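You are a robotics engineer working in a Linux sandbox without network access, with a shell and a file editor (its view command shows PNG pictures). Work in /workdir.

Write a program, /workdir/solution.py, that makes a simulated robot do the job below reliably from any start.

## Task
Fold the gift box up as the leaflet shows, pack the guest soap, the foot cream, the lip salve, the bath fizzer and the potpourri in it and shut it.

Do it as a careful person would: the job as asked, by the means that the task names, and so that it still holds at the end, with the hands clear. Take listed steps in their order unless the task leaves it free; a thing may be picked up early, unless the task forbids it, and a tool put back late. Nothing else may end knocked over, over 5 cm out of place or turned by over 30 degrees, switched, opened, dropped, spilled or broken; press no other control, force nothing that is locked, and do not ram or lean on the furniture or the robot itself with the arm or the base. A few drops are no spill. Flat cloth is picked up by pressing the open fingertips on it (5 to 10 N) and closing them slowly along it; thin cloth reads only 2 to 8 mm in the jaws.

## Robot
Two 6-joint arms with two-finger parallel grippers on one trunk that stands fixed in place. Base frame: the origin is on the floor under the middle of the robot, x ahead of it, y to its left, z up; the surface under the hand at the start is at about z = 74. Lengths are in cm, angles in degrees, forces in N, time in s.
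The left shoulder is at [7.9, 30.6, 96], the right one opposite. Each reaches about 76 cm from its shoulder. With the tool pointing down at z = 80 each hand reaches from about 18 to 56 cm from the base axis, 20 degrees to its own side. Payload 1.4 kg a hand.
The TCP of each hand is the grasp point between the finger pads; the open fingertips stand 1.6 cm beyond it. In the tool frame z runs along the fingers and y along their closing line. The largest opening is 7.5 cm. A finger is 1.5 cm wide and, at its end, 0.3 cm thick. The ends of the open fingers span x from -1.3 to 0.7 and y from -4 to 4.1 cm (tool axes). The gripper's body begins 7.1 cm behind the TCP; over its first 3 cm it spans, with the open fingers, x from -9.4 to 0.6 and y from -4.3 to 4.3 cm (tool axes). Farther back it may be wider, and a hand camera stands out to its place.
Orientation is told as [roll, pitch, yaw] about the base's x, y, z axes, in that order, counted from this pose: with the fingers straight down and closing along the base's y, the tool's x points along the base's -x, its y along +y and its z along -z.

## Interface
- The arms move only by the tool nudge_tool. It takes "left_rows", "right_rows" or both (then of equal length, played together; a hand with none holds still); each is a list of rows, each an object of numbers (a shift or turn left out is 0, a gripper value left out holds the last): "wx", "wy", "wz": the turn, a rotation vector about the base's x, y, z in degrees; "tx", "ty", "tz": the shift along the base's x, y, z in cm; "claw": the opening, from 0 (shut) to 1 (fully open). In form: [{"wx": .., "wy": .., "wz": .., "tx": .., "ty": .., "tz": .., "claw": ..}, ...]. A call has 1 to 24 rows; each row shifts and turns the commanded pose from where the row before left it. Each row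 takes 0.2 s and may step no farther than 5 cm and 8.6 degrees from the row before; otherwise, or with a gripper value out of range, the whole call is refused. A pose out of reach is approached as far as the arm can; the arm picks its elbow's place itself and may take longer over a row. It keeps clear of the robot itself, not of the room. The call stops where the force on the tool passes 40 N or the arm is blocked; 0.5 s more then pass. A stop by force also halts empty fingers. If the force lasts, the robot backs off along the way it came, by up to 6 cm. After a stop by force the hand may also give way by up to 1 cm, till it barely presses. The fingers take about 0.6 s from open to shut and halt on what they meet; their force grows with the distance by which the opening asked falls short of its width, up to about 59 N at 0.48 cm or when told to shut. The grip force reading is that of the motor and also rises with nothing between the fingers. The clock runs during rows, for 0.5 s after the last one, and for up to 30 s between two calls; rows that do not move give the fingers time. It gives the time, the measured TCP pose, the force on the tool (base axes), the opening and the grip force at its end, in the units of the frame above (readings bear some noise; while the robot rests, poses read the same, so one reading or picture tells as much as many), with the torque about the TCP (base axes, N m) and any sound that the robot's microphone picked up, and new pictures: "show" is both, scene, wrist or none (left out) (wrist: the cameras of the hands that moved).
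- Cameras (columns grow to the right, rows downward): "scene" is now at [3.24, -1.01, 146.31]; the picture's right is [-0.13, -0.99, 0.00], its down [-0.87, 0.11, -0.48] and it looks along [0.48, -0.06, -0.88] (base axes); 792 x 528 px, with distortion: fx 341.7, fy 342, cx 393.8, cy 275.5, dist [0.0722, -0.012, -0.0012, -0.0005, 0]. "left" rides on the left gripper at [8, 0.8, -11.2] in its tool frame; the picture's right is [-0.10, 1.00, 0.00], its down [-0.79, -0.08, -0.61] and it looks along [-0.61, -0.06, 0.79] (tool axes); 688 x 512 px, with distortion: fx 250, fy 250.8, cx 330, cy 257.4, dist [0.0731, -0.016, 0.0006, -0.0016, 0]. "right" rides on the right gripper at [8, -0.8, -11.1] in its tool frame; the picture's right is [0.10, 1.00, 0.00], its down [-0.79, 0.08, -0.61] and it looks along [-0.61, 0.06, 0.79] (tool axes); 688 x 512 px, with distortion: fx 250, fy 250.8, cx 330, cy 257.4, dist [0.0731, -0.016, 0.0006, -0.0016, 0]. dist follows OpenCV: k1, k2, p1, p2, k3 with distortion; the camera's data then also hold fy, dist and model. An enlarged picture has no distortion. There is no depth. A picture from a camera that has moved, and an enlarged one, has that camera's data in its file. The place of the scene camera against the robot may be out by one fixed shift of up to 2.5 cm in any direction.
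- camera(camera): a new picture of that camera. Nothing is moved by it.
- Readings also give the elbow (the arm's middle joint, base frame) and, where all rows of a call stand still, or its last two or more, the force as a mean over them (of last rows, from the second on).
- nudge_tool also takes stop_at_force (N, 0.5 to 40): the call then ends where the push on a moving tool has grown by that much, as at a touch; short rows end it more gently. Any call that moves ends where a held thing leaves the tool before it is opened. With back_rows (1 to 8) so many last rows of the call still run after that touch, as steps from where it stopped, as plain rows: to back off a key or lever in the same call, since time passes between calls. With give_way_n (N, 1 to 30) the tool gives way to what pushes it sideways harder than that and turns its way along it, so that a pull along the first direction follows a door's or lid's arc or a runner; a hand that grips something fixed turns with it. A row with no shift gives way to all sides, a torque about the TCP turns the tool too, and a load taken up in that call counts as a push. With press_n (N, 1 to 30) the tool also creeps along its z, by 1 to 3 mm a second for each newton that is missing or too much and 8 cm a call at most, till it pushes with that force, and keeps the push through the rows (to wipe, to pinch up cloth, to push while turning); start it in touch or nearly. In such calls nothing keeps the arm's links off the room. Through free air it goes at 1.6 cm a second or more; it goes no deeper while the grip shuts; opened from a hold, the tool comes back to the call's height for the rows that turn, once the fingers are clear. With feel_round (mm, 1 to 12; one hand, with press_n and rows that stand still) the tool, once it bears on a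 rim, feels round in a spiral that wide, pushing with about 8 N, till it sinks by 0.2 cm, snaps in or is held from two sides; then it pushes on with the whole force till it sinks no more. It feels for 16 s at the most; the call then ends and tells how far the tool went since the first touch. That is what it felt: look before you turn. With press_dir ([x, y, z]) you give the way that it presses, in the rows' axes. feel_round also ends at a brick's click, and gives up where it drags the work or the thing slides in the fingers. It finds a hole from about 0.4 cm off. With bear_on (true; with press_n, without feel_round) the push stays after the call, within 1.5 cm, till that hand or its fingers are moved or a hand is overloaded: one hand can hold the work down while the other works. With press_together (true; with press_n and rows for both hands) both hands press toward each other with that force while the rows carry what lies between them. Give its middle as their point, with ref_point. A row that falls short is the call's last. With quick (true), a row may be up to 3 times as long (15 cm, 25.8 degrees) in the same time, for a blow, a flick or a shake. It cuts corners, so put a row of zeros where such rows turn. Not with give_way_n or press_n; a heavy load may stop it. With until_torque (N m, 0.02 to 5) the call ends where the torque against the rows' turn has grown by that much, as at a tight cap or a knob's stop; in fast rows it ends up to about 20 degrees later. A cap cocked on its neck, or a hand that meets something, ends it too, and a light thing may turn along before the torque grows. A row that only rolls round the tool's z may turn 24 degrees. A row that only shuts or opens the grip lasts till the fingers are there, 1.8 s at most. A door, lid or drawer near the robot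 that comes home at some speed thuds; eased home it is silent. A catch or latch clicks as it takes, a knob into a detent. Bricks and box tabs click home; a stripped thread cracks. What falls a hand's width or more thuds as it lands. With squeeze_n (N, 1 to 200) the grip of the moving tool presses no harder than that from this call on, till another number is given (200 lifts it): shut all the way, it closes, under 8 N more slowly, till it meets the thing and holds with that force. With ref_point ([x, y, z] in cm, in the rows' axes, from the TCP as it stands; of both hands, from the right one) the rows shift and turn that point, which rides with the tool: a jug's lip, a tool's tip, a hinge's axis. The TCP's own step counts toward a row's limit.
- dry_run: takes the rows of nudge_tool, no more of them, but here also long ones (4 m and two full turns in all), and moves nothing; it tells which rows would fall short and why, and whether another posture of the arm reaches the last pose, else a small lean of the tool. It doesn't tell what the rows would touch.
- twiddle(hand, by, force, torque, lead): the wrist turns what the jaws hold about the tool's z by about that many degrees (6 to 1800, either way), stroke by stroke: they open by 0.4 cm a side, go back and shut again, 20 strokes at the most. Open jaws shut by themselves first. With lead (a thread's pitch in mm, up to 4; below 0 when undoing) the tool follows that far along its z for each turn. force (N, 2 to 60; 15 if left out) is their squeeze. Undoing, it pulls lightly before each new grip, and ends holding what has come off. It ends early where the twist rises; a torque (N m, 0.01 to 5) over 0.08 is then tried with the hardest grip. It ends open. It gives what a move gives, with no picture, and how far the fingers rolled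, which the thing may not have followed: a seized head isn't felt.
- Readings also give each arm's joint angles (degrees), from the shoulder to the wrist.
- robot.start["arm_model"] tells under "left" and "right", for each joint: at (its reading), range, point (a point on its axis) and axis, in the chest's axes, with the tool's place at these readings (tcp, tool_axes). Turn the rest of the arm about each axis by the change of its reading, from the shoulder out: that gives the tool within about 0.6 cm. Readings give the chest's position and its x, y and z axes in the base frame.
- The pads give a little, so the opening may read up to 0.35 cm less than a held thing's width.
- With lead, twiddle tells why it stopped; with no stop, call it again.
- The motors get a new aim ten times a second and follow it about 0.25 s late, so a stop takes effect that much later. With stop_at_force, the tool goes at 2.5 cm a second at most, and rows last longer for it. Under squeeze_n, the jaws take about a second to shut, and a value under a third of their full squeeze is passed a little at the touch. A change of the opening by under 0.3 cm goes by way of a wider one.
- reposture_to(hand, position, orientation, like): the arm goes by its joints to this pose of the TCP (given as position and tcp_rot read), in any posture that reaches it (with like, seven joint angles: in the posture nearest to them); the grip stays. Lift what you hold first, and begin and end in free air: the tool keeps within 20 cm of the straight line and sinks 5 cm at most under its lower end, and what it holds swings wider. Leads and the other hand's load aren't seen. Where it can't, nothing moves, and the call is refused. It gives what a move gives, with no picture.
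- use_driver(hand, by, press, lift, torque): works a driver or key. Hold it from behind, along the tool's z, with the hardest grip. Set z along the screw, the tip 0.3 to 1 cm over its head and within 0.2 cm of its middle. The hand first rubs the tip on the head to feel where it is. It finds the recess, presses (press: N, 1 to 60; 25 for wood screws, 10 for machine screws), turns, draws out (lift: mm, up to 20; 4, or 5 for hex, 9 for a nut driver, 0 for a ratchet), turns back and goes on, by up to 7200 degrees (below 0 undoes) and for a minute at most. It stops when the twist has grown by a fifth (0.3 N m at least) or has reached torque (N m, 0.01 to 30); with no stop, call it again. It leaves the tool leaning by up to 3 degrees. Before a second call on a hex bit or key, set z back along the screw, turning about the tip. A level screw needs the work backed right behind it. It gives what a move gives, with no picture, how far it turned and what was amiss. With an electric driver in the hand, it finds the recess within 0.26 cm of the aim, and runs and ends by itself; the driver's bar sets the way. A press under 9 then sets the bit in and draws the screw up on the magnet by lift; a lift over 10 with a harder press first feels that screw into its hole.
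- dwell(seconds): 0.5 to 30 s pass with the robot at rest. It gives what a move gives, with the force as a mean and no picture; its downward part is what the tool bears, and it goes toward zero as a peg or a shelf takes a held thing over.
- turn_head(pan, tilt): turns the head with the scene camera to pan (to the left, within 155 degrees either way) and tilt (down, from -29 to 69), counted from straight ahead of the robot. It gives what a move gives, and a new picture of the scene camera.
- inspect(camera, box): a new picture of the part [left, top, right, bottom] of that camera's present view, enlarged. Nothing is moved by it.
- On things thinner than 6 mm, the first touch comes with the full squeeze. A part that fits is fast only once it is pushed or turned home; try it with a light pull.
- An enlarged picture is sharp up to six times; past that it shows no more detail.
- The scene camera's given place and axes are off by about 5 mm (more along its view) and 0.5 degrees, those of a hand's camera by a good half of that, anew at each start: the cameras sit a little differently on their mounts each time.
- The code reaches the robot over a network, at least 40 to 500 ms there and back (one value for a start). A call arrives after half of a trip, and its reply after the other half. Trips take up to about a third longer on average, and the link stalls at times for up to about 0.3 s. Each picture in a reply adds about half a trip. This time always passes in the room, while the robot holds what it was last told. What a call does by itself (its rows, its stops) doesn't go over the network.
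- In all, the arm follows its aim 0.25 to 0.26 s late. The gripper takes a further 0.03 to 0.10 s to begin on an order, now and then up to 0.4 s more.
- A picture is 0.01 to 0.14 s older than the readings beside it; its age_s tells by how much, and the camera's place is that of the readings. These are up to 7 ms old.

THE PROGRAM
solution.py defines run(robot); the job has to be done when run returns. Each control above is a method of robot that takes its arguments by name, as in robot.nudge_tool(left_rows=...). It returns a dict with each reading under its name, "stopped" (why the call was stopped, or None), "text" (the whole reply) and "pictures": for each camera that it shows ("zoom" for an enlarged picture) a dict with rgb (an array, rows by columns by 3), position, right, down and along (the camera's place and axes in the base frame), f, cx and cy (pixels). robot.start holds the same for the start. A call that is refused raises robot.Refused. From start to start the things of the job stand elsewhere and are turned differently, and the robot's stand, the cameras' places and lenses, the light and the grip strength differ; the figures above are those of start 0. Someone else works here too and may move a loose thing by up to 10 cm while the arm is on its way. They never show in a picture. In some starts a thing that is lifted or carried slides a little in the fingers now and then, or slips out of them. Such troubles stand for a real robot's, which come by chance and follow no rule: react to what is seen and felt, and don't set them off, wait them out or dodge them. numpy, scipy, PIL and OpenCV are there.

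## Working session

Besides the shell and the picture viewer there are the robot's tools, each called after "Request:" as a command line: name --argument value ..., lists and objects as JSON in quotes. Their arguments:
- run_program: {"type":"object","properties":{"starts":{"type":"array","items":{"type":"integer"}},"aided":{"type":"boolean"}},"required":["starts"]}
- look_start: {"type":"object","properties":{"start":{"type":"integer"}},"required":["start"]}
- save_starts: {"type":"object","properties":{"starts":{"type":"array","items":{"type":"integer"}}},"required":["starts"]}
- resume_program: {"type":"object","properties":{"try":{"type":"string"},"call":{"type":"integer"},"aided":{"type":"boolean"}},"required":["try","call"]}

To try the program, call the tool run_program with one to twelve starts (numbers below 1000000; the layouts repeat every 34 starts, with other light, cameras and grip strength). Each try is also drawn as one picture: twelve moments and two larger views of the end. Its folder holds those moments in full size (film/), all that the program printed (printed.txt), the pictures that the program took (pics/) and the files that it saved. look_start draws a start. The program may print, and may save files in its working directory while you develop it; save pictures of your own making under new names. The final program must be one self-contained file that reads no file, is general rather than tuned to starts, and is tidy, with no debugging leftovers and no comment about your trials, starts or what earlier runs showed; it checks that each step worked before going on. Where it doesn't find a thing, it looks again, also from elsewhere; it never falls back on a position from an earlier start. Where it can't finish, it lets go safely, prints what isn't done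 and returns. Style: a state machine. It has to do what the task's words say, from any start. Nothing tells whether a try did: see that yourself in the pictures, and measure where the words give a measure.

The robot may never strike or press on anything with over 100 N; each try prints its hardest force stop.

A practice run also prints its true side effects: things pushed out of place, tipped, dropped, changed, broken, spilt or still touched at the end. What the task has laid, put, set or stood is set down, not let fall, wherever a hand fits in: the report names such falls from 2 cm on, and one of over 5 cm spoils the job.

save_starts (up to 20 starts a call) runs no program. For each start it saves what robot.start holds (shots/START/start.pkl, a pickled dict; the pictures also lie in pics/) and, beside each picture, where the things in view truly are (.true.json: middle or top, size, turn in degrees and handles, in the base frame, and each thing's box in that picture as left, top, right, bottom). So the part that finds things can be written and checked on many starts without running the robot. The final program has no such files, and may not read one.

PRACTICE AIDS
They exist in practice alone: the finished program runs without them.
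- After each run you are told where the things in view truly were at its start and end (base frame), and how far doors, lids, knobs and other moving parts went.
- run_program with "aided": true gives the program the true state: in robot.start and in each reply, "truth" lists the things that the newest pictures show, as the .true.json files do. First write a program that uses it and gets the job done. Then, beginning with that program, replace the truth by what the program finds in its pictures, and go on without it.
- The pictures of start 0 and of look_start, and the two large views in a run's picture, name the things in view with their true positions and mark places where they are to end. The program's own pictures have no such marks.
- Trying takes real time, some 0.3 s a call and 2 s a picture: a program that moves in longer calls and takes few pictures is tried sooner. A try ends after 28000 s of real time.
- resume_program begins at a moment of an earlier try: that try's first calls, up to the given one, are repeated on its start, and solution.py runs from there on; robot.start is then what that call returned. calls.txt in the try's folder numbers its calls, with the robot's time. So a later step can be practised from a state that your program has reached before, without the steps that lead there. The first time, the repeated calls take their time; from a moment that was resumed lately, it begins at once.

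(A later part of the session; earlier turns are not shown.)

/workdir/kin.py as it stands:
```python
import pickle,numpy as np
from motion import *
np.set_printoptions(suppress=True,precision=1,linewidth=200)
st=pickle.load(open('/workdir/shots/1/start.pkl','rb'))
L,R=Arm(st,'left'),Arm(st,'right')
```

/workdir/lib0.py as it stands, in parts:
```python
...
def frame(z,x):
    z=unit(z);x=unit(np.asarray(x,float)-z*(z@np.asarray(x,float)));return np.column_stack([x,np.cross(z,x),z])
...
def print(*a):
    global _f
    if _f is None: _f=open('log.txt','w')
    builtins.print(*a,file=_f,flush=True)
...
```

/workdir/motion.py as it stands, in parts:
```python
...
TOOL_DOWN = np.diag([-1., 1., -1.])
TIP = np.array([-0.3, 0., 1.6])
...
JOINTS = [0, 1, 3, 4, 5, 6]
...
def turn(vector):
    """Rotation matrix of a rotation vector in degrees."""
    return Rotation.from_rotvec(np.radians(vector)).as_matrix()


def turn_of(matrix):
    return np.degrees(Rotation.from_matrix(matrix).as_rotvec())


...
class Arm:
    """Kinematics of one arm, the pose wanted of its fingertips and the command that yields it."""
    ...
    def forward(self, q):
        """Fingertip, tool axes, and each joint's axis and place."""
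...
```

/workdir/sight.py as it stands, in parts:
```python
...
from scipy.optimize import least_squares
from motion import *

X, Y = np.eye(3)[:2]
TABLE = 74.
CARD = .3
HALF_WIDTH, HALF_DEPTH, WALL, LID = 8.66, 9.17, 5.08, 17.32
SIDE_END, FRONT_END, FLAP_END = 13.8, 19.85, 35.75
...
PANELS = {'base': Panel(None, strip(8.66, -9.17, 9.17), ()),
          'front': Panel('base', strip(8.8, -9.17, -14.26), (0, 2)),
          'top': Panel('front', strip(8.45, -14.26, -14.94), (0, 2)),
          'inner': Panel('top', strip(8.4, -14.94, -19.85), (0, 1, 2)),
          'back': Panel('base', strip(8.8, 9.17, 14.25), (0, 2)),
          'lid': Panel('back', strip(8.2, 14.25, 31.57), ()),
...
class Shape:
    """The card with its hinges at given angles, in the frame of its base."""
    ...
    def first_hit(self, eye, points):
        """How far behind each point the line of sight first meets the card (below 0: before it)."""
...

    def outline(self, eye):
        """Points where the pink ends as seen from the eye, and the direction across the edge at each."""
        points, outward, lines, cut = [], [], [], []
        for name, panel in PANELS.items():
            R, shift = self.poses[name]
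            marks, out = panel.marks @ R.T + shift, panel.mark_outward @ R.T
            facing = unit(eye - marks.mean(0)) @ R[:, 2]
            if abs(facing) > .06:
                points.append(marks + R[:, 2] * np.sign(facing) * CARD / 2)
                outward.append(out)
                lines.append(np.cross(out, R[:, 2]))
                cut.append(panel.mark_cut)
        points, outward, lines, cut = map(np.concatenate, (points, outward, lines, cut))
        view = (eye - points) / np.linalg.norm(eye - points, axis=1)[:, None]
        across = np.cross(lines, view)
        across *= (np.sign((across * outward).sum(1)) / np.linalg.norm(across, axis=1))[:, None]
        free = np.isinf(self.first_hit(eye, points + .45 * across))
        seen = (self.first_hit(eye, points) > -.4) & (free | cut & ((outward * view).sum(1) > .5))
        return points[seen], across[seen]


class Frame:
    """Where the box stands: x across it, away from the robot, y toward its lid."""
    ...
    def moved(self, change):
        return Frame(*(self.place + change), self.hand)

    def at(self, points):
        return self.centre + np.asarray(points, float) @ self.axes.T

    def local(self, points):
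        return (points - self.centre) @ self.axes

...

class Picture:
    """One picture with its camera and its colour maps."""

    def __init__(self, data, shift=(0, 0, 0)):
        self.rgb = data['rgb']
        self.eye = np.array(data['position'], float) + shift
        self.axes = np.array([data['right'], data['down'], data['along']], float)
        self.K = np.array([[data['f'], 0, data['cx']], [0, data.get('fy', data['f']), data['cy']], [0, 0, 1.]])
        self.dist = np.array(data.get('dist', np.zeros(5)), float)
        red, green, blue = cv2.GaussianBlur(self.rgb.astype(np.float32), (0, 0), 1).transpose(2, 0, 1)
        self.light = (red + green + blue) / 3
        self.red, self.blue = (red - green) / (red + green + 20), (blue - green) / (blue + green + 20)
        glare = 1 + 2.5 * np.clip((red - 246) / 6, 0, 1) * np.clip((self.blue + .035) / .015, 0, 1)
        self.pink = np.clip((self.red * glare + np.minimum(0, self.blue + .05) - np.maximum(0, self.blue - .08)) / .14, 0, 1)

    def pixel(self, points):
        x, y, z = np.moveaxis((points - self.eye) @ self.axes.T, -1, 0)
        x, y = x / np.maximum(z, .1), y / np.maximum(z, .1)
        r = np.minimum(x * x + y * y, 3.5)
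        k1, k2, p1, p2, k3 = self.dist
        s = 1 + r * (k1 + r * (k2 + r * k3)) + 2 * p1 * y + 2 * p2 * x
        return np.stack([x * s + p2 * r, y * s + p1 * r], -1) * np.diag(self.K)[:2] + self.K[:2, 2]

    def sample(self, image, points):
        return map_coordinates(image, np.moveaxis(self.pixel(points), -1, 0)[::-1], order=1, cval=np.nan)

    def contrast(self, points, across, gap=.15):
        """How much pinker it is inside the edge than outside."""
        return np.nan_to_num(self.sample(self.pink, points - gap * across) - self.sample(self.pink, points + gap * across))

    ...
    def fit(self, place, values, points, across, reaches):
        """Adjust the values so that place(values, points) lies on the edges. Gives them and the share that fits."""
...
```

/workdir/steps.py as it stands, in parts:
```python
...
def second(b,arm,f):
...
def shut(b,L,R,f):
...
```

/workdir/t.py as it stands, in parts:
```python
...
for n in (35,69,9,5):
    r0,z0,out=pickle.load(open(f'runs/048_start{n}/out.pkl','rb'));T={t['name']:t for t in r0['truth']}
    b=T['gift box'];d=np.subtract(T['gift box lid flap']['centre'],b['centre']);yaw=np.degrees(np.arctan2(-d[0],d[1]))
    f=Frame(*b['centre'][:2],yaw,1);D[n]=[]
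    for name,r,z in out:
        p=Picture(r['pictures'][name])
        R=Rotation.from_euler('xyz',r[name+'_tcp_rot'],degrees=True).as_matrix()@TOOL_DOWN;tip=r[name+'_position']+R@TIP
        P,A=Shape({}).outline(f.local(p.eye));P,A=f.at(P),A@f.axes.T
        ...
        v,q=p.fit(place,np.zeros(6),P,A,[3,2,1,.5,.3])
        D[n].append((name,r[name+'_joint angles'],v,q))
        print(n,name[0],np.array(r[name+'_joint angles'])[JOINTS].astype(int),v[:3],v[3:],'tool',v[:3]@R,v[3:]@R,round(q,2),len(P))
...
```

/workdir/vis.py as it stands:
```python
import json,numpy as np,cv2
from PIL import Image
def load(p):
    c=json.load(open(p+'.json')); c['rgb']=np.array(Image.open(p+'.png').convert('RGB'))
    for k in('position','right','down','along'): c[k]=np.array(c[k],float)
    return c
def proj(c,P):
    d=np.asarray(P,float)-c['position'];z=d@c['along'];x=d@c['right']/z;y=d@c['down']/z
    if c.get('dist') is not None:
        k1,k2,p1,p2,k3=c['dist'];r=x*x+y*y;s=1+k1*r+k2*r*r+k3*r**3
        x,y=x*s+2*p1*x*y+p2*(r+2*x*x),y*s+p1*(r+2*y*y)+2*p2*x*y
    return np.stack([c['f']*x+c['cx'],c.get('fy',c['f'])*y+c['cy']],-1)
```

View /workdir/pics/m.png

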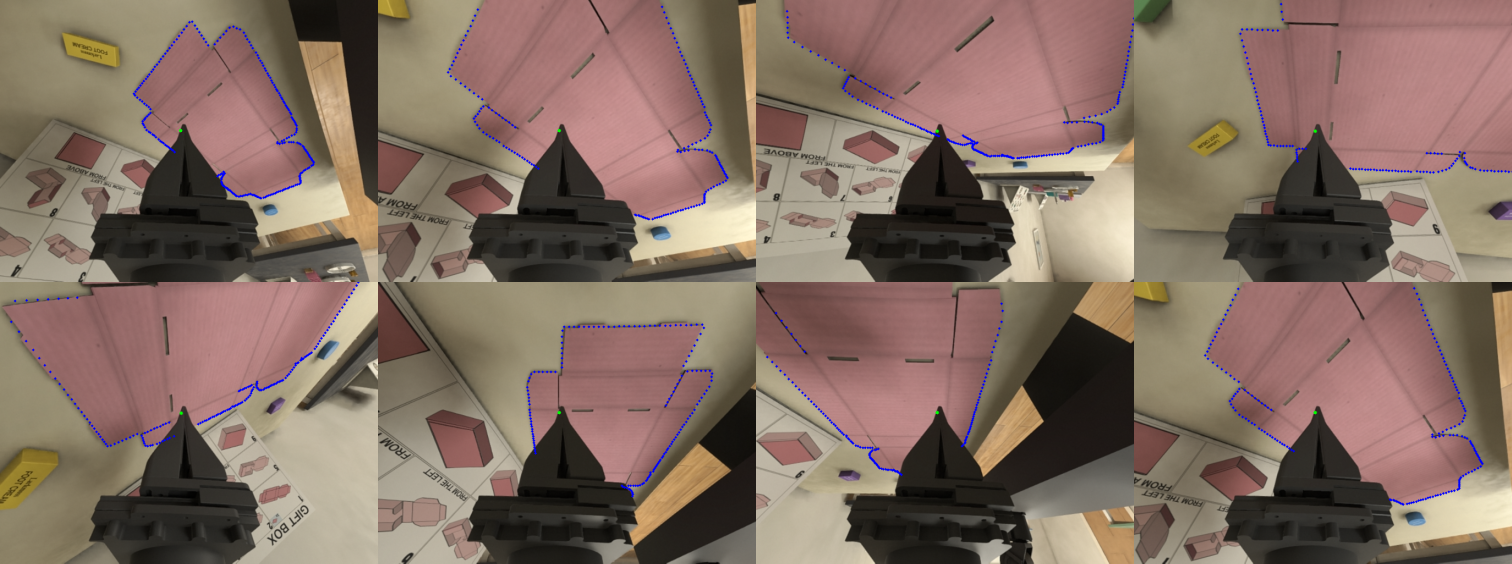

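```bash
cd /workdir; cat > cal.py <<'E'
import pickle,time,sys
from sight import *
np.set_printoptions(suppress=True,precision=2,linewidth=200)
st=pickle.load(open('/workdir/shots/1/start.pkl','rb'))
ARM={k:Arm(st,k) for k in('left','right')}
def views(n):
    r0,z0,out=pickle.load(open(f'runs/048_start{n}/out.pkl','rb'));T={t['name']:t for t in r0['truth']}
    b=T['gift box'];d=np.subtract(T['gift box lid flap']['centre'],b['centre']);yaw=np.degrees(np.arctan2(-d[0],d[1]))
    f=Frame(*b['centre'][:2],yaw,1);V={'left':[],'right':[]}
    for name,r,z in out:
        p=Picture(r['pictures'][name])
        R=Rotation.from_euler('xyz',r[name+'_tcp_rot'],degrees=True).as_matrix()@TOOL_DOWN;tip=r[name+'_position']+R@TIP
        P,A=Shape({}).outline(f.local(p.eye));P,A=f.at(P),A@f.axes.T
        ok=p.sample(p.light,P)>np.percentile(p.light,60)*.45;P,A=P[ok],A[ok]
        def place(v,P): return (P-tip-v[:3])@turn(v[3:])+tip
        v,q=p.fit(place,np.zeros(6),P,A,[3,2,1,.5,.3])
        V[name].append((np.array(r[name+'_joint angles'])[JOINTS],v))
    return V
if __name__=='__main__':
  D={n:views(n) for n in (35,69,9,5)};pickle.dump(D,open('/tmp/D.pkl','wb'))
  for n,V in D.items():
    for name,vs in V.items():
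        a=ARM[name]
        def res(x):
            o=[]
            for q,v in vs:
                t0,R0=a.forward(q)[:2];t,R=a.forward(q+x[:6])[:2]
                o.append(np.r_[t+R@x[6:9]-t0,turn_of(R@turn(x[9:12])@R0.T)]-v)
            return np.array(o)
        s=least_squares(lambda x:np.r_[(res(x)/[.12,.12,.12,.3,.3,.3]).ravel(),x/np.r_[[2]*6,[.3]*3,[.3]*3]],np.zeros(12))
        print(n,name[0],s.x[:6],s.x[6:9],s.x[9:],'rms',res(s.x).std(0))
        if n==35 and name=='left' or n==5 and name=='right': print(res(s.x))
E
python3 cal.py
```

```text
35 l [-0.06  3.37 -3.36  2.88  1.4  -1.64] [ 0.36  0.22 -0.45] [0.06 0.2  0.02] rms [0.22 0.27 0.2  0.22 0.61 0.32]
[[ 0.26  0.18 -0.   -0.06  0.6  -0.05]
 [-0.1  -0.11 -0.28 -0.18  0.61 -0.1 ]
 [ 0.18 -0.09  0.22 -0.26 -0.23  0.26]
 [-0.37  0.01 -0.09  0.25 -0.55  0.08]
 [-0.23  0.24  0.29  0.23 -0.72  0.71]
 [-0.37  0.28  0.03  0.44 -0.81 -0.21]
 [-0.01 -0.62  0.2  -0.06 -0.3  -0.35]
 [-0.04  0.15 -0.21  0.05  0.8   0.32]]
35 r [-0.01  2.9  -3.2   2.41  1.26  0.18] [ 0.03 -0.1  -0.14] [0.36 0.33 0.01] rms [0.16 0.21 0.23 0.27 0.57 0.24]
69 l [-0.03  3.46 -3.53  2.98  1.49 -1.77] [ 0.15 -0.06 -0.96] [0.36 0.19 0.04] rms [0.2  0.28 0.19 0.17 0.57 0.28]
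69 r [ 0.12  2.7  -3.12  2.32  1.25  0.32] [ 0.45 -0.05 -0.61] [0.11 0.06 0.01] rms [0.15 0.22 0.19 0.22 0.43 0.18]
9 l [ 0.46 -0.94  1.65 -2.62 -0.08 -0.44] [-0.24 -0.3   0.39] [-0.17 -0.38  0.03] rms [0.14 0.16 0.14 0.38 0.25 0.26]
9 r [ 0.99  1.51 -1.31  0.34  2.11 -2.14] [ 0.11  0.18 -0.65] [-0.23 -0.1  -0.06] rms [0.08 0.18 0.08 0.32 0.3  0.18]
5 l [-0.23  1.93 -1.77  1.31  0.25 -2.2 ] [ 0.25 -0.05 -0.18] [ 0.08 -0.11  0.05] rms [0.1  0.25 0.13 0.17 0.27 0.33]
5 r [ 0.68 -1.27  1.43 -1.8   1.5   3.21] [ 0.08  0.15 -0.12] [ 0.41 -0.03  0.06] rms [0.19 0.1  0.16 0.25 0.49 0.25]
[[-0.01 -0.03 -0.03 -0.18 -0.05  0.2 ]
 [ 0.1   0.12  0.16 -0.09  0.36  0.14]
 [ 0.1   0.03 -0.01  0.23 -0.06 -0.5 ]
 [-0.06 -0.01 -0.07  0.06 -0.51  0.02]
 [-0.19  0.17  0.25 -0.16 -0.03 -0.17]
 [ 0.33  0.07 -0.28 -0.38  1.05  0.32]
 [-0.26 -0.13 -0.11  0.45 -0.51  0.01]
 [ 0.22 -0.08  0.19 -0.26  0.47 -0.22]]
```

```bash
cd /workdir; cat > t.py <<'E'
from cal import *
D=pickle.load(open('/tmp/D.pkl','rb'));q0=np.array([33,32,92,45,85,-10.])
for n,V in D.items():
    for name,vs in V.items():
        a=ARM[name]
        def res(x):
            o=[]
            for q,v in vs:
                t0,R0=a.forward(q)[:2];t,R=a.forward(q+x[:6]+x[12:]*(q-q0)/30)[:2]
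                o.append(np.r_[t+R@x[6:9]-t0,turn_of(R@turn(x[9:12])@R0.T)]-v)
            return np.array(o)
        s=least_squares(lambda x:np.r_[(res(x)/[.12,.12,.12,.3,.3,.3]).ravel(),x/np.r_[[2]*6,[.3]*3,[.3]*3,[1]*6]],np.zeros(18))
        print(n,name[0],s.x[:6],s.x[6:9],s.x[12:],'rms',res(s.x).std(0))
# does the model match the reported TCP?
for n in (35,9):
    r0,z0,out=pickle.load(open(f'runs/048_start{n}/out.pkl','rb'))
    for name,r,z in out[::3]:
        R=Rotation.from_euler('xyz',r[name+'_tcp_rot'],degrees=True).as_matrix()@TOOL_DOWN;tip=r[name+'_position']+R@TIP
        t,Q=ARM[name].forward(np.array(r[name+'_joint angles'])[JOINTS])[:2];c=r['pictures'][name]
        print(n,name,tip-t,turn_of(R@Q.T),(c['position']-tip)@R,c['age_s'],c['f'],c['cx'],c['cy'])
E
python3 t.py
```

```text
35 l [-0.32  3.45 -3.85  3.46  1.32 -1.93] [ 0.26  0.05 -0.28] [-0.71 -0.    0.55  0.17 -0.02 -0.06] rms [0.22 0.17 0.14 0.23 0.58 0.23]
35 r [-0.28  3.08 -3.4   2.63  1.15 -0.12] [-0.1   0.07 -0.12] [-0.8  -0.53  0.27  0.13 -0.01  0.15] rms [0.08 0.12 0.16 0.2  0.47 0.33]
69 l [-0.28  3.47 -4.01  3.62  1.44 -2.05] [ 0.05 -0.23 -0.76] [-0.72  0.11  0.56  0.12  0.01 -0.04] rms [0.19 0.18 0.15 0.18 0.55 0.24]
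69 r [-0.12  2.73 -3.37  2.69  1.16  0.06] [ 0.34  0.11 -0.49] [-0.73 -0.05  0.49  0.24 -0.12  0.16] rms [0.1  0.13 0.16 0.18 0.4  0.25]
9 l [ 0.65 -1.09  1.84 -2.78  0.02 -0.25] [-0.15 -0.19  0.37] [ 0.3  -0.17 -0.58 -0.48 -0.5  -0.34] rms [0.1  0.1  0.1  0.36 0.28 0.15]
9 r [ 0.86  1.34 -1.5   0.79  2.11 -2.3 ] [ 0.03  0.27 -0.47] [-0.55  0.08  0.17 -0.17 -0.23  0.02] rms [0.07 0.12 0.09 0.21 0.31 0.23]
5 l [-0.44  1.89 -1.99  1.67  0.17 -2.43] [ 0.15 -0.17 -0.04] [-0.7  -0.04  0.41  0.16 -0.36  0.07] rms [0.1  0.16 0.06 0.13 0.27 0.39]
5 r [ 0.73 -1.16  1.51 -2.01  1.49  3.24] [ 0.13  0.13 -0.21] [ 0.29 -0.71 -0.51 -0.36 -0.19 -0.18] rms [0.15 0.06 0.18 0.22 0.44 0.21]
35 left [ 0.05 -0.01  0.04] [-0.05 -0.07 -0.  ] [  8.39   0.8  -12.79] 0.033 250.0 330.0 257.4
35 left [ 0.01  0.   -0.01] [-0.01  0.02 -0.  ] [  8.34   0.83 -12.8 ] 0.035 250.0 330.0 257.4
35 left [-0.01 -0.02  0.01] [-0.01  0.    0.  ] [  8.36   0.77 -12.82] 0.056 250.0 330.0 257.4
35 right [ 0.01 -0.02  0.03] [ 0.01 -0.04  0.  ] [  8.26  -0.74 -12.73] 0.04 250.0 330.0 257.4
35 right [-0.01 -0.06 -0.04] [-0.11  0.01 -0.01] [  8.33  -0.77 -12.71] 0.032 250.0 330.0 257.4
35 right [-0.03 -0.03 -0.01] [-0.03  0.07  0.  ] [  8.29  -0.74 -12.75] 0.053 250.0 330.0 257.4
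9 left [ 0.01  0.02 -0.03] [-0.    0.05  0.1 ] [  8.24   0.7  -12.81] 0.025 250.0 330.0 257.4
9 left [ 0.02 -0.02  0.04] [-0.09 -0.05 -0.  ] [  8.3    0.67 -12.81] 0.038 250.0 330.0 257.4
9 left [ 0.01 -0.02  0.03] [ 0.03 -0.03  0.07] [  8.22   0.77 -12.77] 0.046 250.0 330.0 257.4
9 right [ 0.    0.04 -0.01] [-0.01  0.1   0.  ] [  8.35  -0.84 -12.72] 0.042 250.0 330.0 257.4
9 right [ 0.02 -0.03  0.02] [ 0.02 -0.02  0.02] [  8.3   -0.86 -12.75] 0.018 250.0 330.0 257.4
9 right [0.04 0.01 0.05] [ 0.08 -0.07  0.  ] [  8.32  -0.86 -12.71] 0.042 250.0 330.0 257.4
```

```bash
cd /workdir; cat > t.py <<'E'
from cal import *
D=pickle.load(open('/tmp/D.pkl','rb'));q0=np.array([33,32,92,45,85,-10.])
for n,V in D.items():
    for name,vs in V.items():
        a=ARM[name]
        def res(x):
            o=[]
            for q,v in vs:
                t0,R0=a.forward(q)[:2];t,R=a.forward(q+x[:6])[:2]
                B=turn([*x[12:14],0]);t=a.points[0]+B@(t-a.points[0])+x[14:17];R=B@R
                o.append(np.r_[t+R@x[6:9]-t0,turn_of(R@turn(x[9:12])@R0.T)]-v)
            return np.array(o)
        s=least_squares(lambda x:np.r_[(res(x)/[.12,.12,.12,.3,.3,.3]).ravel(),x/np.r_[[2]*6,[.3]*3,[.3]*3,[1.5]*2,[1]*3]],np.zeros(17))
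        print(n,name[0],s.x[:6],s.x[6:9],s.x[12:],'rms',res(s.x).std(0))
        if name=='left' and n in (35,9): print(res(s.x))
E
python3 t.py
```

```text
35 l [ 0.99  1.79 -1.26  3.45  1.09 -0.66] [ 0.26  0.09 -0.45] [-0.36 -0.83  1.41  0.26 -0.86] rms [0.16 0.1  0.15 0.27 0.48 0.28]
[[ 0.27  0.14 -0.06 -0.08  0.51 -0.1 ]
 [ 0.05 -0.12 -0.15 -0.07  0.47 -0.14]
 [ 0.13  0.01 -0.1  -0.58  0.04 -0.  ]
 [-0.12 -0.08 -0.04  0.43 -0.55  0.03]
 [-0.16  0.    0.25  0.03 -0.07  0.52]
 [-0.24  0.03  0.28  0.19 -0.81 -0.25]
 [-0.08 -0.13 -0.1  -0.06 -0.12 -0.43]
 [ 0.12  0.14 -0.07  0.17  0.64  0.28]]
35 r [ 0.39  0.27 -0.38  2.35  0.69  0.6 ] [-0.04  0.01 -0.  ] [-0.45 -0.15  1.23  0.16 -0.42] rms [0.11 0.09 0.14 0.24 0.53 0.2 ]
69 l [ 0.93  1.74 -0.62  2.76  1.16 -0.87] [ 0.06 -0.19 -0.73] [-0.18 -0.68  1.49  0.14 -0.25] rms [0.15 0.09 0.16 0.27 0.48 0.24]
69 r [ 0.47  0.56 -0.45  2.12  0.66  0.68] [ 0.39  0.05 -0.44] [-0.38 -0.32  1.13  0.17 -0.24] rms [0.1  0.1  0.12 0.2  0.4  0.14]
9 l [-0.19  1.11 -0.9  -1.91 -0.38 -0.98] [-0.21 -0.16  0.13] [ 0.07 -0.52 -1.05 -0.05 -0.19] rms [0.07 0.08 0.08 0.27 0.27 0.26]
[[ 0.08  0.1   0.09  0.06  0.07  0.12]
 [-0.03 -0.12  0.06  0.15  0.33 -0.03]
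 [ 0.01  0.02 -0.02 -0.41 -0.07  0.05]
 [-0.1  -0.1  -0.07  0.34 -0.28  0.33]
 [ 0.01  0.06  0.07 -0.23  0.05  0.06]
 [ 0.05  0.02 -0.03  0.28 -0.12 -0.31]
 [-0.1  -0.06 -0.17 -0.34 -0.37 -0.52]
 [ 0.1   0.07  0.06  0.21  0.47  0.24]]
9 r [ 0.97  1.14  0.41 -0.24  1.45 -2.09] [ 0.07  0.2  -0.45] [-0.27 -0.8   0.57  0.24  0.29] rms [0.06 0.11 0.1  0.27 0.27 0.11]
5 l [ 0.57  0.7  -0.08  1.72 -0.27 -1.42] [ 0.16 -0.11 -0.15] [-0.03 -0.84  1.12  0.2  -0.61] rms [0.07 0.1  0.09 0.21 0.17 0.27]
5 r [ 0.94 -0.22 -0.65 -0.62  1.1   3.53] [ 0.08  0.05 -0.39] [-0.18 -0.54 -0.35 -0.42 -0.65] rms [0.15 0.07 0.15 0.25 0.46 0.17]
```

```bash
cd /workdir
python3 - <<'E'
from cal import *
from vis import load
import glob
ims=[]
for n in (35,69,9,5):
  for name in('left','right'):
    c=load(f'runs/048_start{n}/pics/000_{name}');p=Picture(c)
    r0,z0,out=pickle.load(open(f'runs/048_start{n}/out.pkl','rb'));r=[o[1] for o in out if o[0]==name][0]
    R=Rotation.from_euler('xyz',r[name+'_tcp_rot'],degrees=True).as_matrix()@TOOL_DOWN;tip=r[name+'_position']+R@TIP;q=Picture(r['pictures'][name])
    p.eye,p.axes=(q.eye-tip)@R,q.axes@R
    pts=[]
    for s in(-1,1):
        xs=np.arange(2.4,-1.5,-.03);ys=s*3.9+np.arange(-1.3,1.3,.03)
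        G=np.stack(np.broadcast_arrays(xs[:,None],ys[None],0.),-1);im=p.sample(p.light,G)
        m=im<(np.percentile(im,4)+np.percentile(im,70))/2
        i=np.argmax(m.sum(1)>5);pts.append([xs[i],np.mean(np.broadcast_to(ys,m.shape)[i:i+15][m[i:i+15]])]);ims.append(np.clip(im,0,255).astype('u1'))
    pts=np.array(pts);k=7.8/(pts[1,1]-pts[0,1]);print(n,name,pts.ravel(),p.eye+(np.r_[pts.mean(0),0]-p.eye)*k)
from PIL import Image
Image.fromarray(np.hstack(ims)).save('pics/m.png')
E
```

```text
35 left [ 0.66 -4.35  0.66  3.8 ] [ 0.99 -0.23 -0.54]
35 right [ 2.4  -5.12  0.81  4.5 ] [ 2.88 -0.39 -2.42]
69 left [ 1.17 -3.93  1.2   3.91] [ 1.22 -0.   -0.07]
69 right [ 0.75 -3.86  0.75  4.12] [ 0.92  0.11 -0.28]
9 left [ 0.93 -4.2   0.9   4.18] [ 1.42  0.04 -0.89]
9 right [ 1.23 -4.05  1.23  3.84] [ 1.31 -0.11 -0.14]
5 left [ 0.75 -4.05  0.72  4.09] [ 1.05  0.05 -0.54]
5 right [ 0.87 -3.8   0.87  4.18] [ 1.03  0.17 -0.28]
```

View /workdir/pics/m.png

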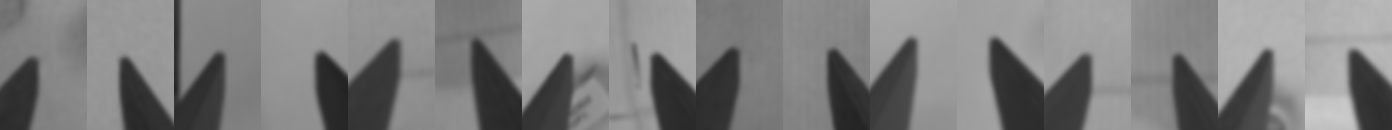

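```bash
cd /workdir; mkdir -p old; cp motion.py dbg.py steps.py kin.py cal.py sight.py old/; mv bite.py geo.py lib0.py lib1.py rect.py sum.py sysid.py old/; rm dbg.py steps.py cal.py
cat > motion.py <<'E'
"""Folds the gift box, packs it and shuts it. Lengths are in cm, angles in degrees, forces in N."""
import itertools

import cv2
import numpy as np
from scipy.ndimage import map_coordinates
from scipy.optimize import least_squares
from scipy.spatial.transform import Rotation

X, Y, UP = np.eye(3)
ZERO = np.zeros(3)
TOOL_DOWN = np.diag([-1., 1., -1.])
TIP = np.array([-0.3, 0., 1.6])
OPEN = 7.5
JOINTS = [0, 1, 3, 4, 5, 6]
JOINT_STIFFNESS = np.array([80., 80., 80., 10., 10., 10.])
JOINT_LAG = np.array([.23, .58, .54, .42, .42, .4])
JOINT_SAG = np.array([0., 0., .2, -.12, 0., 0.])


class Trouble(Exception):
    """A step did not go as planned."""


def unit(vector):
    return np.asarray(vector, float) / np.linalg.norm(vector)


def turn(vector):
    """Rotation matrix of a rotation vector."""
    return Rotation.from_rotvec(np.radians(vector)).as_matrix()


def turn_of(matrix):
    return np.degrees(Rotation.from_matrix(matrix).as_rotvec())


def cosd(angle):
    return np.cos(np.radians(angle))


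def sind(angle):
    return np.sin(np.radians(angle))


def bearing(vector):
    return np.degrees(np.arctan2(vector[1], vector[0]))


def between(first, second, angle):
    """The first of two axes turned toward the second."""
    return first * cosd(angle) + second * sind(angle)


def tool_axes(along, camera_side):
    """Tool orientation with the fingers along one vector and the hand camera toward the other."""
    z = unit(along)
    x = unit(camera_side - z * (z @ camera_side))
    return np.column_stack([x, np.cross(z, x), z])


# ---------------------------------------------------------------- moving

class Chain:
    """Kinematics of one arm, given by its joints' axes and its fingertips in one posture."""

    def __init__(self, q, points, axes, tip, R, limits):
        self.q, self.points, self.axes, self.tip, self.R, self.limits = q, points, axes, tip, R, limits
        self.cross = [np.cross(np.eye(3), axis) for axis in axes]
        self.root = points[0]

    def corrected(self, errors):
        """The chain with offsets of its six joints, a shift and a tilt of its root and a shift of its fingertips."""
        offsets, shift, tilt, tip_shift = np.split(errors, [6, 9, 11])
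        tilt = turn([*tilt, 0])
        points = self.root + shift + (np.vstack([self.points, self.tip + self.R @ tip_shift]) - self.root) @ tilt.T
        return Chain(self.q - offsets, points[:6], self.axes @ tilt.T, points[6], tilt @ self.R, self.limits)

    def forward(self, q):
        """Fingertip, tool axes, and each joint's axis and place."""
        R, shift, axes, points = np.eye(3), ZERO, [], []
        for axis, point, K, angle in zip(self.axes, self.points, self.cross, np.radians(q - self.q)):
            axes.append(R @ axis)
            points.append(R @ point + shift)
            R = R @ (np.eye(3) + np.sin(angle) * K + (1 - np.cos(angle)) * K @ K)
            shift = points[-1] - R @ point
        return R @ self.tip + shift, R @ self.R, np.array(axes), np.array(points)

    def inverse(self, tip, R, q):
        """Joint angles near q for a pose, and how far it is missed. The place counts for more than the turn."""
        low, high = self.limits + [[2], [-2]]
        q = np.clip(q, low, high)
        for _ in range(50):
            at, turned, axes, points = self.forward(q)
            error = np.r_[tip - at, 3 * np.radians(turn_of(R @ turned.T))]
            J = np.vstack([np.cross(axes, at - points).T, 3 * axes.T])
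            for _ in range(2):
                step = np.degrees(np.linalg.solve(J.T @ J + .3 * np.eye(6), J.T @ error))
                J[:, ((q <= low) & (step < 0)) | ((q >= high) & (step > 0))] = 0
            if abs(step).max() < .02:
                break
            q = np.clip(q + step * min(1, 12 / abs(step).max()), low, high)
        return q, np.linalg.norm(error[:3]) + 4 * np.linalg.norm(error[3:])

    def posture(self, tip, R):
        """Like inverse, but from neutral postures."""
        return min((self.inverse(tip, R, np.array([bearing(tip - self.root), 30, 85, 50, 90, roll]))
                    for roll in (-60, 60)), key=lambda found: found[1])


class Arm:
    """One arm: the pose wanted of its fingertips, the command that yields it, and its readings."""

    def __init__(self, start, name):
        model, chest = start['arm_model'][name], np.array(start['chest position'])
        self.name, self.side = name, 1 if name == 'left' else -1
        limits = np.array(model['range'], float)[JOINTS].T
        limits[0, 2] = 15
        R = Rotation.from_matrix(np.array(model['tool_axes']).T).as_matrix()
        self.told = self.chain = Chain(np.array(model['at'])[JOINTS], np.array(model['point'])[JOINTS] + chest,
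                                       np.array([unit(axis) for axis in np.array(model['axis'])[JOINTS]]),
                                       model['tcp'] + chest + R @ TIP, R, limits)
        self.camera_shift = ZERO
        self.read(start)
        self.width = min(OPEN, self.opening)
        self.restart()

    def read(self, reply):
        self.told_R = Rotation.from_euler('xyz', reply[self.name + '_tcp_rot'], degrees=True).as_matrix() @ TOOL_DOWN
        self.told_tip = reply[self.name + '_position'] + self.told_R @ TIP
        self.seen_q = np.array(reply[self.name + '_joint angles'])[JOINTS]
        self.seen_tip, self.seen_R = self.chain.forward(self.seen_q)[:2]
        self.opening = reply[self.name + '_grip_width']

    def restart(self):
        """Take the measured pose as both the wanted and the commanded one."""
        self.q, self.tip, self.R = self.seen_q, self.seen_tip, self.seen_R
        self.command = self.told_tip - self.told_R @ TIP, self.told_R
        self.force, self.heading = ZERO, np.zeros(6)

    def correct(self, errors):
        self.chain = self.told.corrected(errors)
        self.tip, self.R = self.chain.forward(self.q)[:2]

    def outward(self, point):
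        """The level direction from the shoulder to a point."""
        return unit((point - self.chain.root) * [1, 1, 0])

    def row(self, q, width, force):
        """The row that brings the soft joints to q while the fingertips exert this force."""
        self.heading = np.clip(self.heading + (q - self.q) / .3, -1, 1)
        self.q = q
        tip, _, axes, points = self.chain.forward(q)
        spring = np.degrees(np.cross(axes, tip - points) @ force / 100 / JOINT_STIFFNESS)
        aim = np.clip(q + spring + JOINT_LAG * self.heading - JOINT_SAG, *(self.told.limits + [[.7], [-.7]]))
        tip, R = self.told.forward(aim)[:2]
        shift, spin = tip - R @ TIP - self.command[0], turn_of(R @ self.command[1].T)
        share = 1 / max(1, np.linalg.norm(shift) / 4.9, np.linalg.norm(spin) / 8.5)
        self.command = self.command[0] + share * shift, turn(share * spin) @ self.command[1]
        values = [*share * shift, *share * spin, np.clip(width / OPEN, 0, 1)]
        return dict(zip(('tx', 'ty', 'tz', 'wx', 'wy', 'wz', 'claw'), map(float, values)))


class Aim:
    """A way point of one hand. What is left out stays as it is."""

    def __init__(self, tip=None, R=None, width=None, force=None):
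        self.values = tip, R, width, force

    def resolve(self, arm):
        now = arm.tip, arm.R, arm.width, arm.force
        return [old if new is None else np.array(new, float) for new, old in zip(self.values, now)]


STAY = Aim()


class Body:
    """Moves the two arms."""

    def __init__(self, robot):
        self.robot, self.reply, self.heard = robot, robot.start, ''
        self.arms = [Arm(robot.start, name) for name in ('left', 'right')]

    def move(self, paths, step=2., swing=7., **options):
        """Straight lines through the way points {arm: [Aim, ...]}, at most step cm and swing degrees a row."""
        rows = {arm: [] for arm in paths}
        for aims in itertools.zip_longest(*paths.values(), fillvalue=STAY):
            goals = {arm: aim.resolve(arm) for arm, aim in zip(paths, aims)}
            count = max(max(np.linalg.norm(tip - arm.tip) / step, np.linalg.norm(turn_of(R @ arm.R.T)) / swing,
                            np.linalg.norm(force - arm.force) / 4, 1) for arm, (tip, R, _, force) in goals.items())
            count = int(np.ceil(count - 1e-6))
            for arm, (tip, R, width, force) in goals.items():
                spin = turn_of(R @ arm.R.T)
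                for t in np.arange(1, count + 1) / count:
                    q = arm.chain.inverse(arm.tip + (tip - arm.tip) * t, turn(spin * t) @ arm.R, arm.q)[0]
                    rows[arm].append(arm.row(q, arm.width + (width - arm.width) * t, arm.force + (force - arm.force) * t))
                arm.tip, arm.R, arm.width, arm.force = tip, R, width, force
        self.send(rows, options)

    def travel(self, aims, **options):
        """Through free air by the joints, to {arm: Aim}, never lower than the lower end."""
        goals = {arm: aim.resolve(arm) for arm, aim in aims.items()}
        ends = {arm: arm.chain.posture(*goal[:2])[0] for arm, goal in goals.items()}
        count = 2
        for arm, end in ends.items():
            poses = [arm.chain.forward(q)[:2] for q in np.linspace(arm.q, end, 9)]
            for (a, A), (b, B) in zip(poses, poses[1:]):
                count = max(count, 8 * np.linalg.norm(b - a) / 3.8, 8 * np.linalg.norm(turn_of(B @ A.T)) / 7.5)
        rows = {arm: [] for arm in aims}
        for arm, (tip, R, width, _) in goals.items():
            floor = min(arm.tip[2], tip[2])
            for q in np.linspace(arm.q, ends[arm], int(np.ceil(count)) + 1)[1:]:
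                at, turned = arm.chain.forward(q)[:2]
                if at[2] < floor:
                    q = arm.chain.inverse(np.r_[at[:2], floor], turned, q)[0]
                rows[arm].append(arm.row(q, width, ZERO))
            arm.tip, arm.R, arm.width, arm.force = tip, R, width, ZERO
        self.send(rows, options)

    def send(self, rows, options):
        for first in range(0, max(map(len, rows.values())), 24):
            part = {arm.name + '_rows': own[first:first + 24] for arm, own in rows.items()}
            self.hear(self.robot.nudge_tool(**part, **options))
            short = [text for key, text in self.reply.items() if 'out of reach' in key]
            if self.reply['stopped'] or short:
                for arm in rows:
                    arm.restart()
                raise Trouble(self.reply['stopped'] or short[0])

    def wait(self, seconds):
        self.hear(self.robot.dwell(seconds=seconds))

    def hear(self, reply):
        self.reply = reply
        self.heard += reply.get('heard') or ''
        for arm in self.arms:
            arm.read(reply)
E
python3 - <<'E'
s=open('/workdir/sight.py').read()
s='from motion import *\n\n\n# ---------------------------------------------------------------- the card\n\n'+s[s.index('TABLE = 74.'):]
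s=s.replace('''    def outline(self, eye):
        """Points where the pink ends as seen from the eye, and the direction across the edge at each."""
        points, outward, lines, cut = [], [], [], []
        for name, panel in PANELS.items():
            R, shift = self.poses[name]
            marks, out = panel.marks @ R.T + shift, panel.mark_outward @ R.T
            facing = unit(eye - marks.mean(0)) @ R[:, 2]
            if abs(facing) > .06:
                points.append(marks + R[:, 2] * np.sign(facing) * CARD / 2)
                outward.append(out)
                lines.append(np.cross(out, R[:, 2]))
                cut.append(panel.mark_cut)
        points, outward, lines, cut = map(np.concatenate, (points, outward, lines, cut))
        view = (eye - points) / np.linalg.norm(eye - points, axis=1)[:, None]
        across = np.cross(lines, view)
        across *= (np.sign((across * outward).sum(1)) / np.linalg.norm(across, axis=1))[:, None]
        free = np.isinf(self.first_hit(eye, points + .45 * across))
        seen = (self.first_hit(eye, points) > -.4) & (free | cut & ((outward * view).sum(1) > .5))
        return points[seen], across[seen]
''','''    def edges(self, names=PANELS):
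        return np.concatenate([PANELS[name].marks @ self.poses[name][0].T + self.poses[name][1] for name in names])

    def outline(self, eye, names=PANELS):
        """Points of these panels where the pink ends as seen from the eye, and the way across the edge at each."""
        outward = np.concatenate([PANELS[name].mark_outward @ self.poses[name][0].T for name in names])
        face = np.concatenate([np.tile(self.poses[name][0][:, 2], (len(PANELS[name].marks), 1)) for name in names])
        cut = np.concatenate([PANELS[name].mark_cut for name in names])
        points = self.edges(names)
        view = (eye - points) / np.linalg.norm(eye - points, axis=1)[:, None]
        face *= np.sign((face * view).sum(1))[:, None]
        points += face * CARD / 2
        across = np.cross(np.cross(face, outward), view)
        across /= np.linalg.norm(across, axis=1)[:, None]
        free = np.isinf(self.first_hit(eye, points + .5 * across))
        seen = (self.first_hit(eye, points) > -.4) & (free | cut & ((outward * view).sum(1) > .5))
        return points[seen], across[seen]
''')
s=s.replace('''class Picture:
    """One picture with its camera and its colour maps."""

    def __init__(self, data, shift=(0, 0, 0)):
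        self.rgb = data['rgb']
        self.eye = np.array(data['position'], float) + shift
        self.axes = np.array([data['right'], data['down'], data['along']], float)
''','''# ---------------------------------------------------------------- seeing

class Picture:
    """One picture with its colour maps and its camera, which is turned by R and shifted."""

    def __init__(self, data, R, shift):
        self.eye = R @ data['position'] + shift
        self.axes = np.array([data['right'], data['down'], data['along']]) @ R.T
''').replace("self.rgb.astype","data['rgb'].astype")
s=s.replace('''    def sample(self, image''','''    def blobs(self, mask, z):
        """The outlines of the patches in a mask, laid on the level z, the largest first."""
        mask = cv2.morphologyEx(mask.astype(np.uint8), cv2.MORPH_OPEN, np.ones((3, 3)))
        outlines = []
        for contour in cv2.findContours(mask, cv2.RETR_EXTERNAL, cv2.CHAIN_APPROX_NONE)[0]:
            flat = cv2.undistortPoints(contour.astype(float), self.K, self.dist)[:, 0]
            rays = np.c_[flat, np.ones(len(flat))] @ self.axes
            if rays[:, 2].max() < -.1:
                outlines.append((self.eye + rays * (z - self.eye[2]) / rays[:, 2:])[:, :2].astype(np.float32))
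        return sorted(outlines, key=cv2.contourArea, reverse=True)

    def sample(self, image''')
s+='''
    def match(self, points, across, gap):
        """How well an outline (the last axis but one) lies on the edges, to within about the gap."""
        return (np.minimum(self.contrast(points, across, gap), .7) - .12).sum(-1)

    def search(self, frame, shape, shifts, turns, gap):
        """The best of the shifted and turned places of the card, and its score."""
        points, across = (part[::3] for part in shape.outline(frame.local(self.eye)))
        grid = np.array([(x, y, 0) for x in shifts for y in shifts])
        found = []
        for yaw in turns:
            turned = frame.moved([0, 0, yaw])
            scores = self.match(turned.at(points) + grid[:, None], across @ turned.axes.T, gap)
            found.append((turned.moved(grid[scores.argmax()]), scores.max()))
        return max(found, key=lambda pair: pair[1])

    def locate(self, frame, shape, reaches):
        """The place of the card near the given one, and the share of its outline that fits."""
        change, share = self.fit(lambda v, points: frame.moved(v).at(points), np.zeros(3),
                                 *shape.outline(frame.local(self.eye)), reaches)
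        return frame.moved(change), share

    def misfit(self, points, across, pivot, reaches):
        """The shift and the turn about the pivot by which the camera is off, going by edges whose place is known."""
        return self.fit(lambda v, at: (at - pivot - v[:3]) @ turn(v[3:]) + pivot, np.zeros(6), points, across, reaches)

    def best_angles(self, frame, choices, names, gap):
        """Of several sets of hinge angles, the one with which these panels look most like the picture."""
        def score(angles):
            points, across = Shape(angles).outline(frame.local(self.eye), names)
            return self.match(frame.at(points), across @ frame.axes.T, gap)
        return max(choices, key=score)

    def table_edge(self):
        """How far ahead of the robot the table begins."""
        xs, ys = np.arange(16, 42, .25), np.arange(-44, 45, 1.)
        grid = np.stack(np.broadcast_arrays(xs[:, None], ys, TABLE), -1)
        pale = np.median(np.nan_to_num(self.sample(self.light * (1 + self.blue - self.red), grid)), 1)
        rises = xs[1:-2][pale[3:] > 1.35 * pale[:-3] + 4]
        return rises.max(initial=18) * 1.03


class Item:
    """One of the things to pack: its size, its colour and its spot in the box."""

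    def __init__(self, name, size, red, blue, spot, lengthwise=None, top_only=False):
        self.name, self.size, self.red, self.blue = name, np.array(size), red, blue
        self.spot, self.lengthwise, self.top_only = np.array([*spot, CARD]), lengthwise, top_only
        self.round = size[0] == size[1]
        self.centre, self.yaw = None, 0

    def find(self, picture, floor=TABLE, near=None):
        """Take its place and turn from the picture. Tells whether it is seen there."""
        length, width, height = self.size
        mask = ((picture.red > self.red[0]) & (picture.red < self.red[1]) & (picture.blue > self.blue[0])
                & (picture.blue < self.blue[1]) & (picture.light > 25))
        level = floor + height * (1 if self.top_only else .5)
        angles, yaws = np.arange(0, 180, 7.5), np.arange(0, 180, 1.5)
        ways, off = np.array([cosd(angles), sind(angles)]), angles - yaws[:, None]
        widths = np.full(off.shape, width) if self.round else length * abs(cosd(off)) + width * abs(sind(off))
        found = []
        for outline in picture.blobs(mask, level)[:25]:
            low, high = (outline @ ways).min(0), (outline @ ways).max(0)
            centre = np.r_[np.linalg.lstsq(ways.T, (low + high) / 2, rcond=None)[0], floor]
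            flank = abs((centre - picture.eye)[:2] @ ways) * height / (picture.eye[2] - level)
            errors = high - low - widths - (-.6 if self.top_only else flank)
            best = errors.std(1).argmin()
            error = errors[best].std() + abs(errors[best].mean()) / 2
            if error < .8 and 18 < centre[0] < 85 and (near is None or np.linalg.norm(centre - near) < 14):
                found.append((error, yaws[best], centre))
        if found:
            _, self.yaw, self.centre = min(found, key=lambda entry: entry[0])
        return bool(found)

    def rim(self):
        """Points round its foot."""
        ring = np.array([between(X, Y, angle) for angle in range(0, 360, 15)])
        if not self.round:
            ring /= abs(ring).max(1)[:, None]
        return self.centre + ring * self.size / 2 @ turn(UP * self.yaw).T


class Eyes:
    """Takes pictures, with the cameras put where they have been found to be."""

    def __init__(self, body):
        self.body, self.robot = body, body.robot
        self.correction = np.eye(3), ZERO
        self.ahead = None

    def wide(self, pan=0):
        picture = Picture(self.robot.turn_head(pan=pan, tilt=60)['pictures']['scene'], *self.correction)
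        if pan:
            self.robot.turn_head(pan=0, tilt=60)
        else:
            self.ahead = picture
        return picture

    def close(self, points, margin=28):
        """An enlarged picture of the part of the scene that holds these points."""
        pixels, size = self.ahead.pixel(points), self.ahead.light.shape[::-1]
        box = [int(v) for corner in (pixels.min(0) - margin, pixels.max(0) + margin) for v in np.clip(corner, 0, size)]
        return Picture(self.robot.inspect(camera='scene', box=box)['pictures']['zoom'], *self.correction)

    def hand(self, arm):
        reply = self.robot.camera(camera=arm.name)
        self.body.hear(reply)
        R = arm.seen_R @ arm.told_R.T
        return Picture(reply['pictures'][arm.name], R, arm.seen_tip + arm.seen_R @ arm.camera_shift - R @ arm.told_tip)

    def level(self, frame):
        """Correct the scene camera so that the flat blank lies on the table. Gives the share of it that fits."""
        flat = Shape({})
        picture = self.close(frame.at(flat.edges()))
        points, across = flat.outline(frame.local(picture.eye))
        off, share = picture.misfit(frame.at(points), across @ frame.axes.T, frame.centre, (2, 1, .5, .3))
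        tilt = turn(off[3:] * [1, 1, 0])
        eye = picture.eye + UP * (off[:3] + turn(off[3:]) @ (picture.eye - frame.centre) + frame.centre - picture.eye)
        self.correction = tilt @ self.correction[0], tilt @ (self.correction[1] - picture.eye) + eye
        return share

    def find_fingertips(self, arm):
        """Correct a hand camera's place by where it sees its own open fingertips."""
        picture = self.hand(arm)
        xs, corners = np.arange(2.2, -1.5, .03 * -1), []
        for ys in (np.arange(-5.2, -2.8, .03), np.arange(2.8, 5.2, .03)):
            grid = np.stack(np.broadcast_arrays(xs[:, None], ys, 0.), -1)
            light = picture.sample(picture.light, arm.seen_tip + grid @ arm.seen_R.T)
            dark = (light < np.percentile(light, [4, 65]).mean()).astype(np.uint8)
            labels = cv2.connectedComponents(dark)[1]
            finger = grid[labels == np.bincount(labels[-1], dark[-1]).argmax()]
            end = np.sort(finger[:, 0])[-min(8, len(finger))]
            corners.append([end, finger[finger[:, 0] > end - .45, 1].mean(), 0])
        eye = (picture.eye - arm.seen_tip) @ arm.seen_R
        shift = .95 * X - eye - (np.mean(corners, 0) - eye) * 8 / (corners[1][1] - corners[0][1])
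        sound = abs(corners[0][0] - corners[1][0]) < .25 and np.linalg.norm(shift) < 1.3
        if sound:
            arm.camera_shift = arm.camera_shift + shift
        return sound
'''
s=s.replace(".03 * -1","-.03")
open('/workdir/sight.py','w').write(s)
E
cat > t.py <<'E'
import pickle,time
from sight import *
np.set_printoptions(suppress=True,precision=1,linewidth=200)
ITEMS=[Item('potpourri',(5,4.5,2),(.04,.3),(.115,1),(0,0)),Item('bath fizzer',(4.8,4.8,2),(-1,-.08),(.02,1),(0,0)),Item('lip salve',(4.2,4.2,1.7),(.3,1),(-.2,.1),(0,0),top_only=True),Item('guest soap',(5.8,4,2),(-1,-.07),(-1,-.08),(0,0)),Item('foot cream',(7.8,3,2),(-.03,.16),(-1,-.29),(0,0))]
for n in range(10):
    o=pickle.load(open(f'runs/047_start{n}/out.pkl','rb'));T={t['name']:t for t in o['scene']['truth']}
    b=T['gift box'];yaw=b['yaw'];hand=1
    if abs(yaw)>90: yaw+=180;hand=-1
    f=Frame(*b['centre'][:2],yaw,hand);p=Picture(o['zoom'],np.eye(3),ZERO)
    P,A=Shape({}).outline(f.local(p.eye));v,q=p.misfit(f.at(P),A@f.axes.T,f.centre,(2,1,.5,.3))
    R=turn(v[3:]);p=Picture(o['scene']['pictures']['scene'],R,f.centre+v[:3]-R@f.centre)
    print(n,round(q,2),round(p.table_edge(),1),*[np.r_[(i.centre-T[i.name]['centre'])[:2],0 if i.round else (i.yaw-T[i.name]['yaw']+90)%180-90] if i.find(p) else None for i in ITEMS])
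t=time.time();[Shape({'lid':30,'back':20}).outline(f.local(p.eye),['lid','flap','near wing','far wing']) for _ in range(100)];print(time.time()-t)
E
python3 t.py
```

```text
0 0.93 23.7 [ 0.3  0.1 -3.5] [ 0.2 -0.1  0. ] [ 0.2 -0.   0. ] [ 0.2  0.1 -0.5] None
1 0.87 19.6 None [ 0.2 -0.1  0. ] [0.2 0.1 0. ] None [ 0.1  0.1 -4.5]
2 0.92 23.4 None [0.3 0.  0. ] [-0.1  0.1  0. ] None [-0.   0.3  1. ]
3 0.88 28.3 None [-0.1 -0.1  0. ] [0.2 0.2 0. ] [ 0.4 -0.1  2. ] [ 0.5 -0.  -1.5]
4 0.87 28.6 None [0.1 0.  0. ] [0.3 0.  0. ] [ 0.4 -0.1 -5. ] [ 0.4 -0.1  1. ]
5 0.95 19.3 None [0.4 0.2 0. ] [-0.   0.3  0. ] [-0.1  0.4 -1. ] None
6 0.88 33.2 None [ 0.6 -0.   0. ] [-0.3  0.4  0. ] None [ 0.   0.3 -2.5]
7 0.87 19.6 None [0.1 0.2 0. ] [-0.1  0.4  0. ] [ 0.2  0.2 -0.5] [0.1 0.4 0.5]
8 0.92 18.5 None [-0.1  0.   0. ] [0.2 0.2 0. ] None None
9 0.87 23.7 None [ 0.1 -0.   0. ] [0.2 0.1 0. ] None [ 0.3  0.1 -0.5]
0.12506437301635742
```

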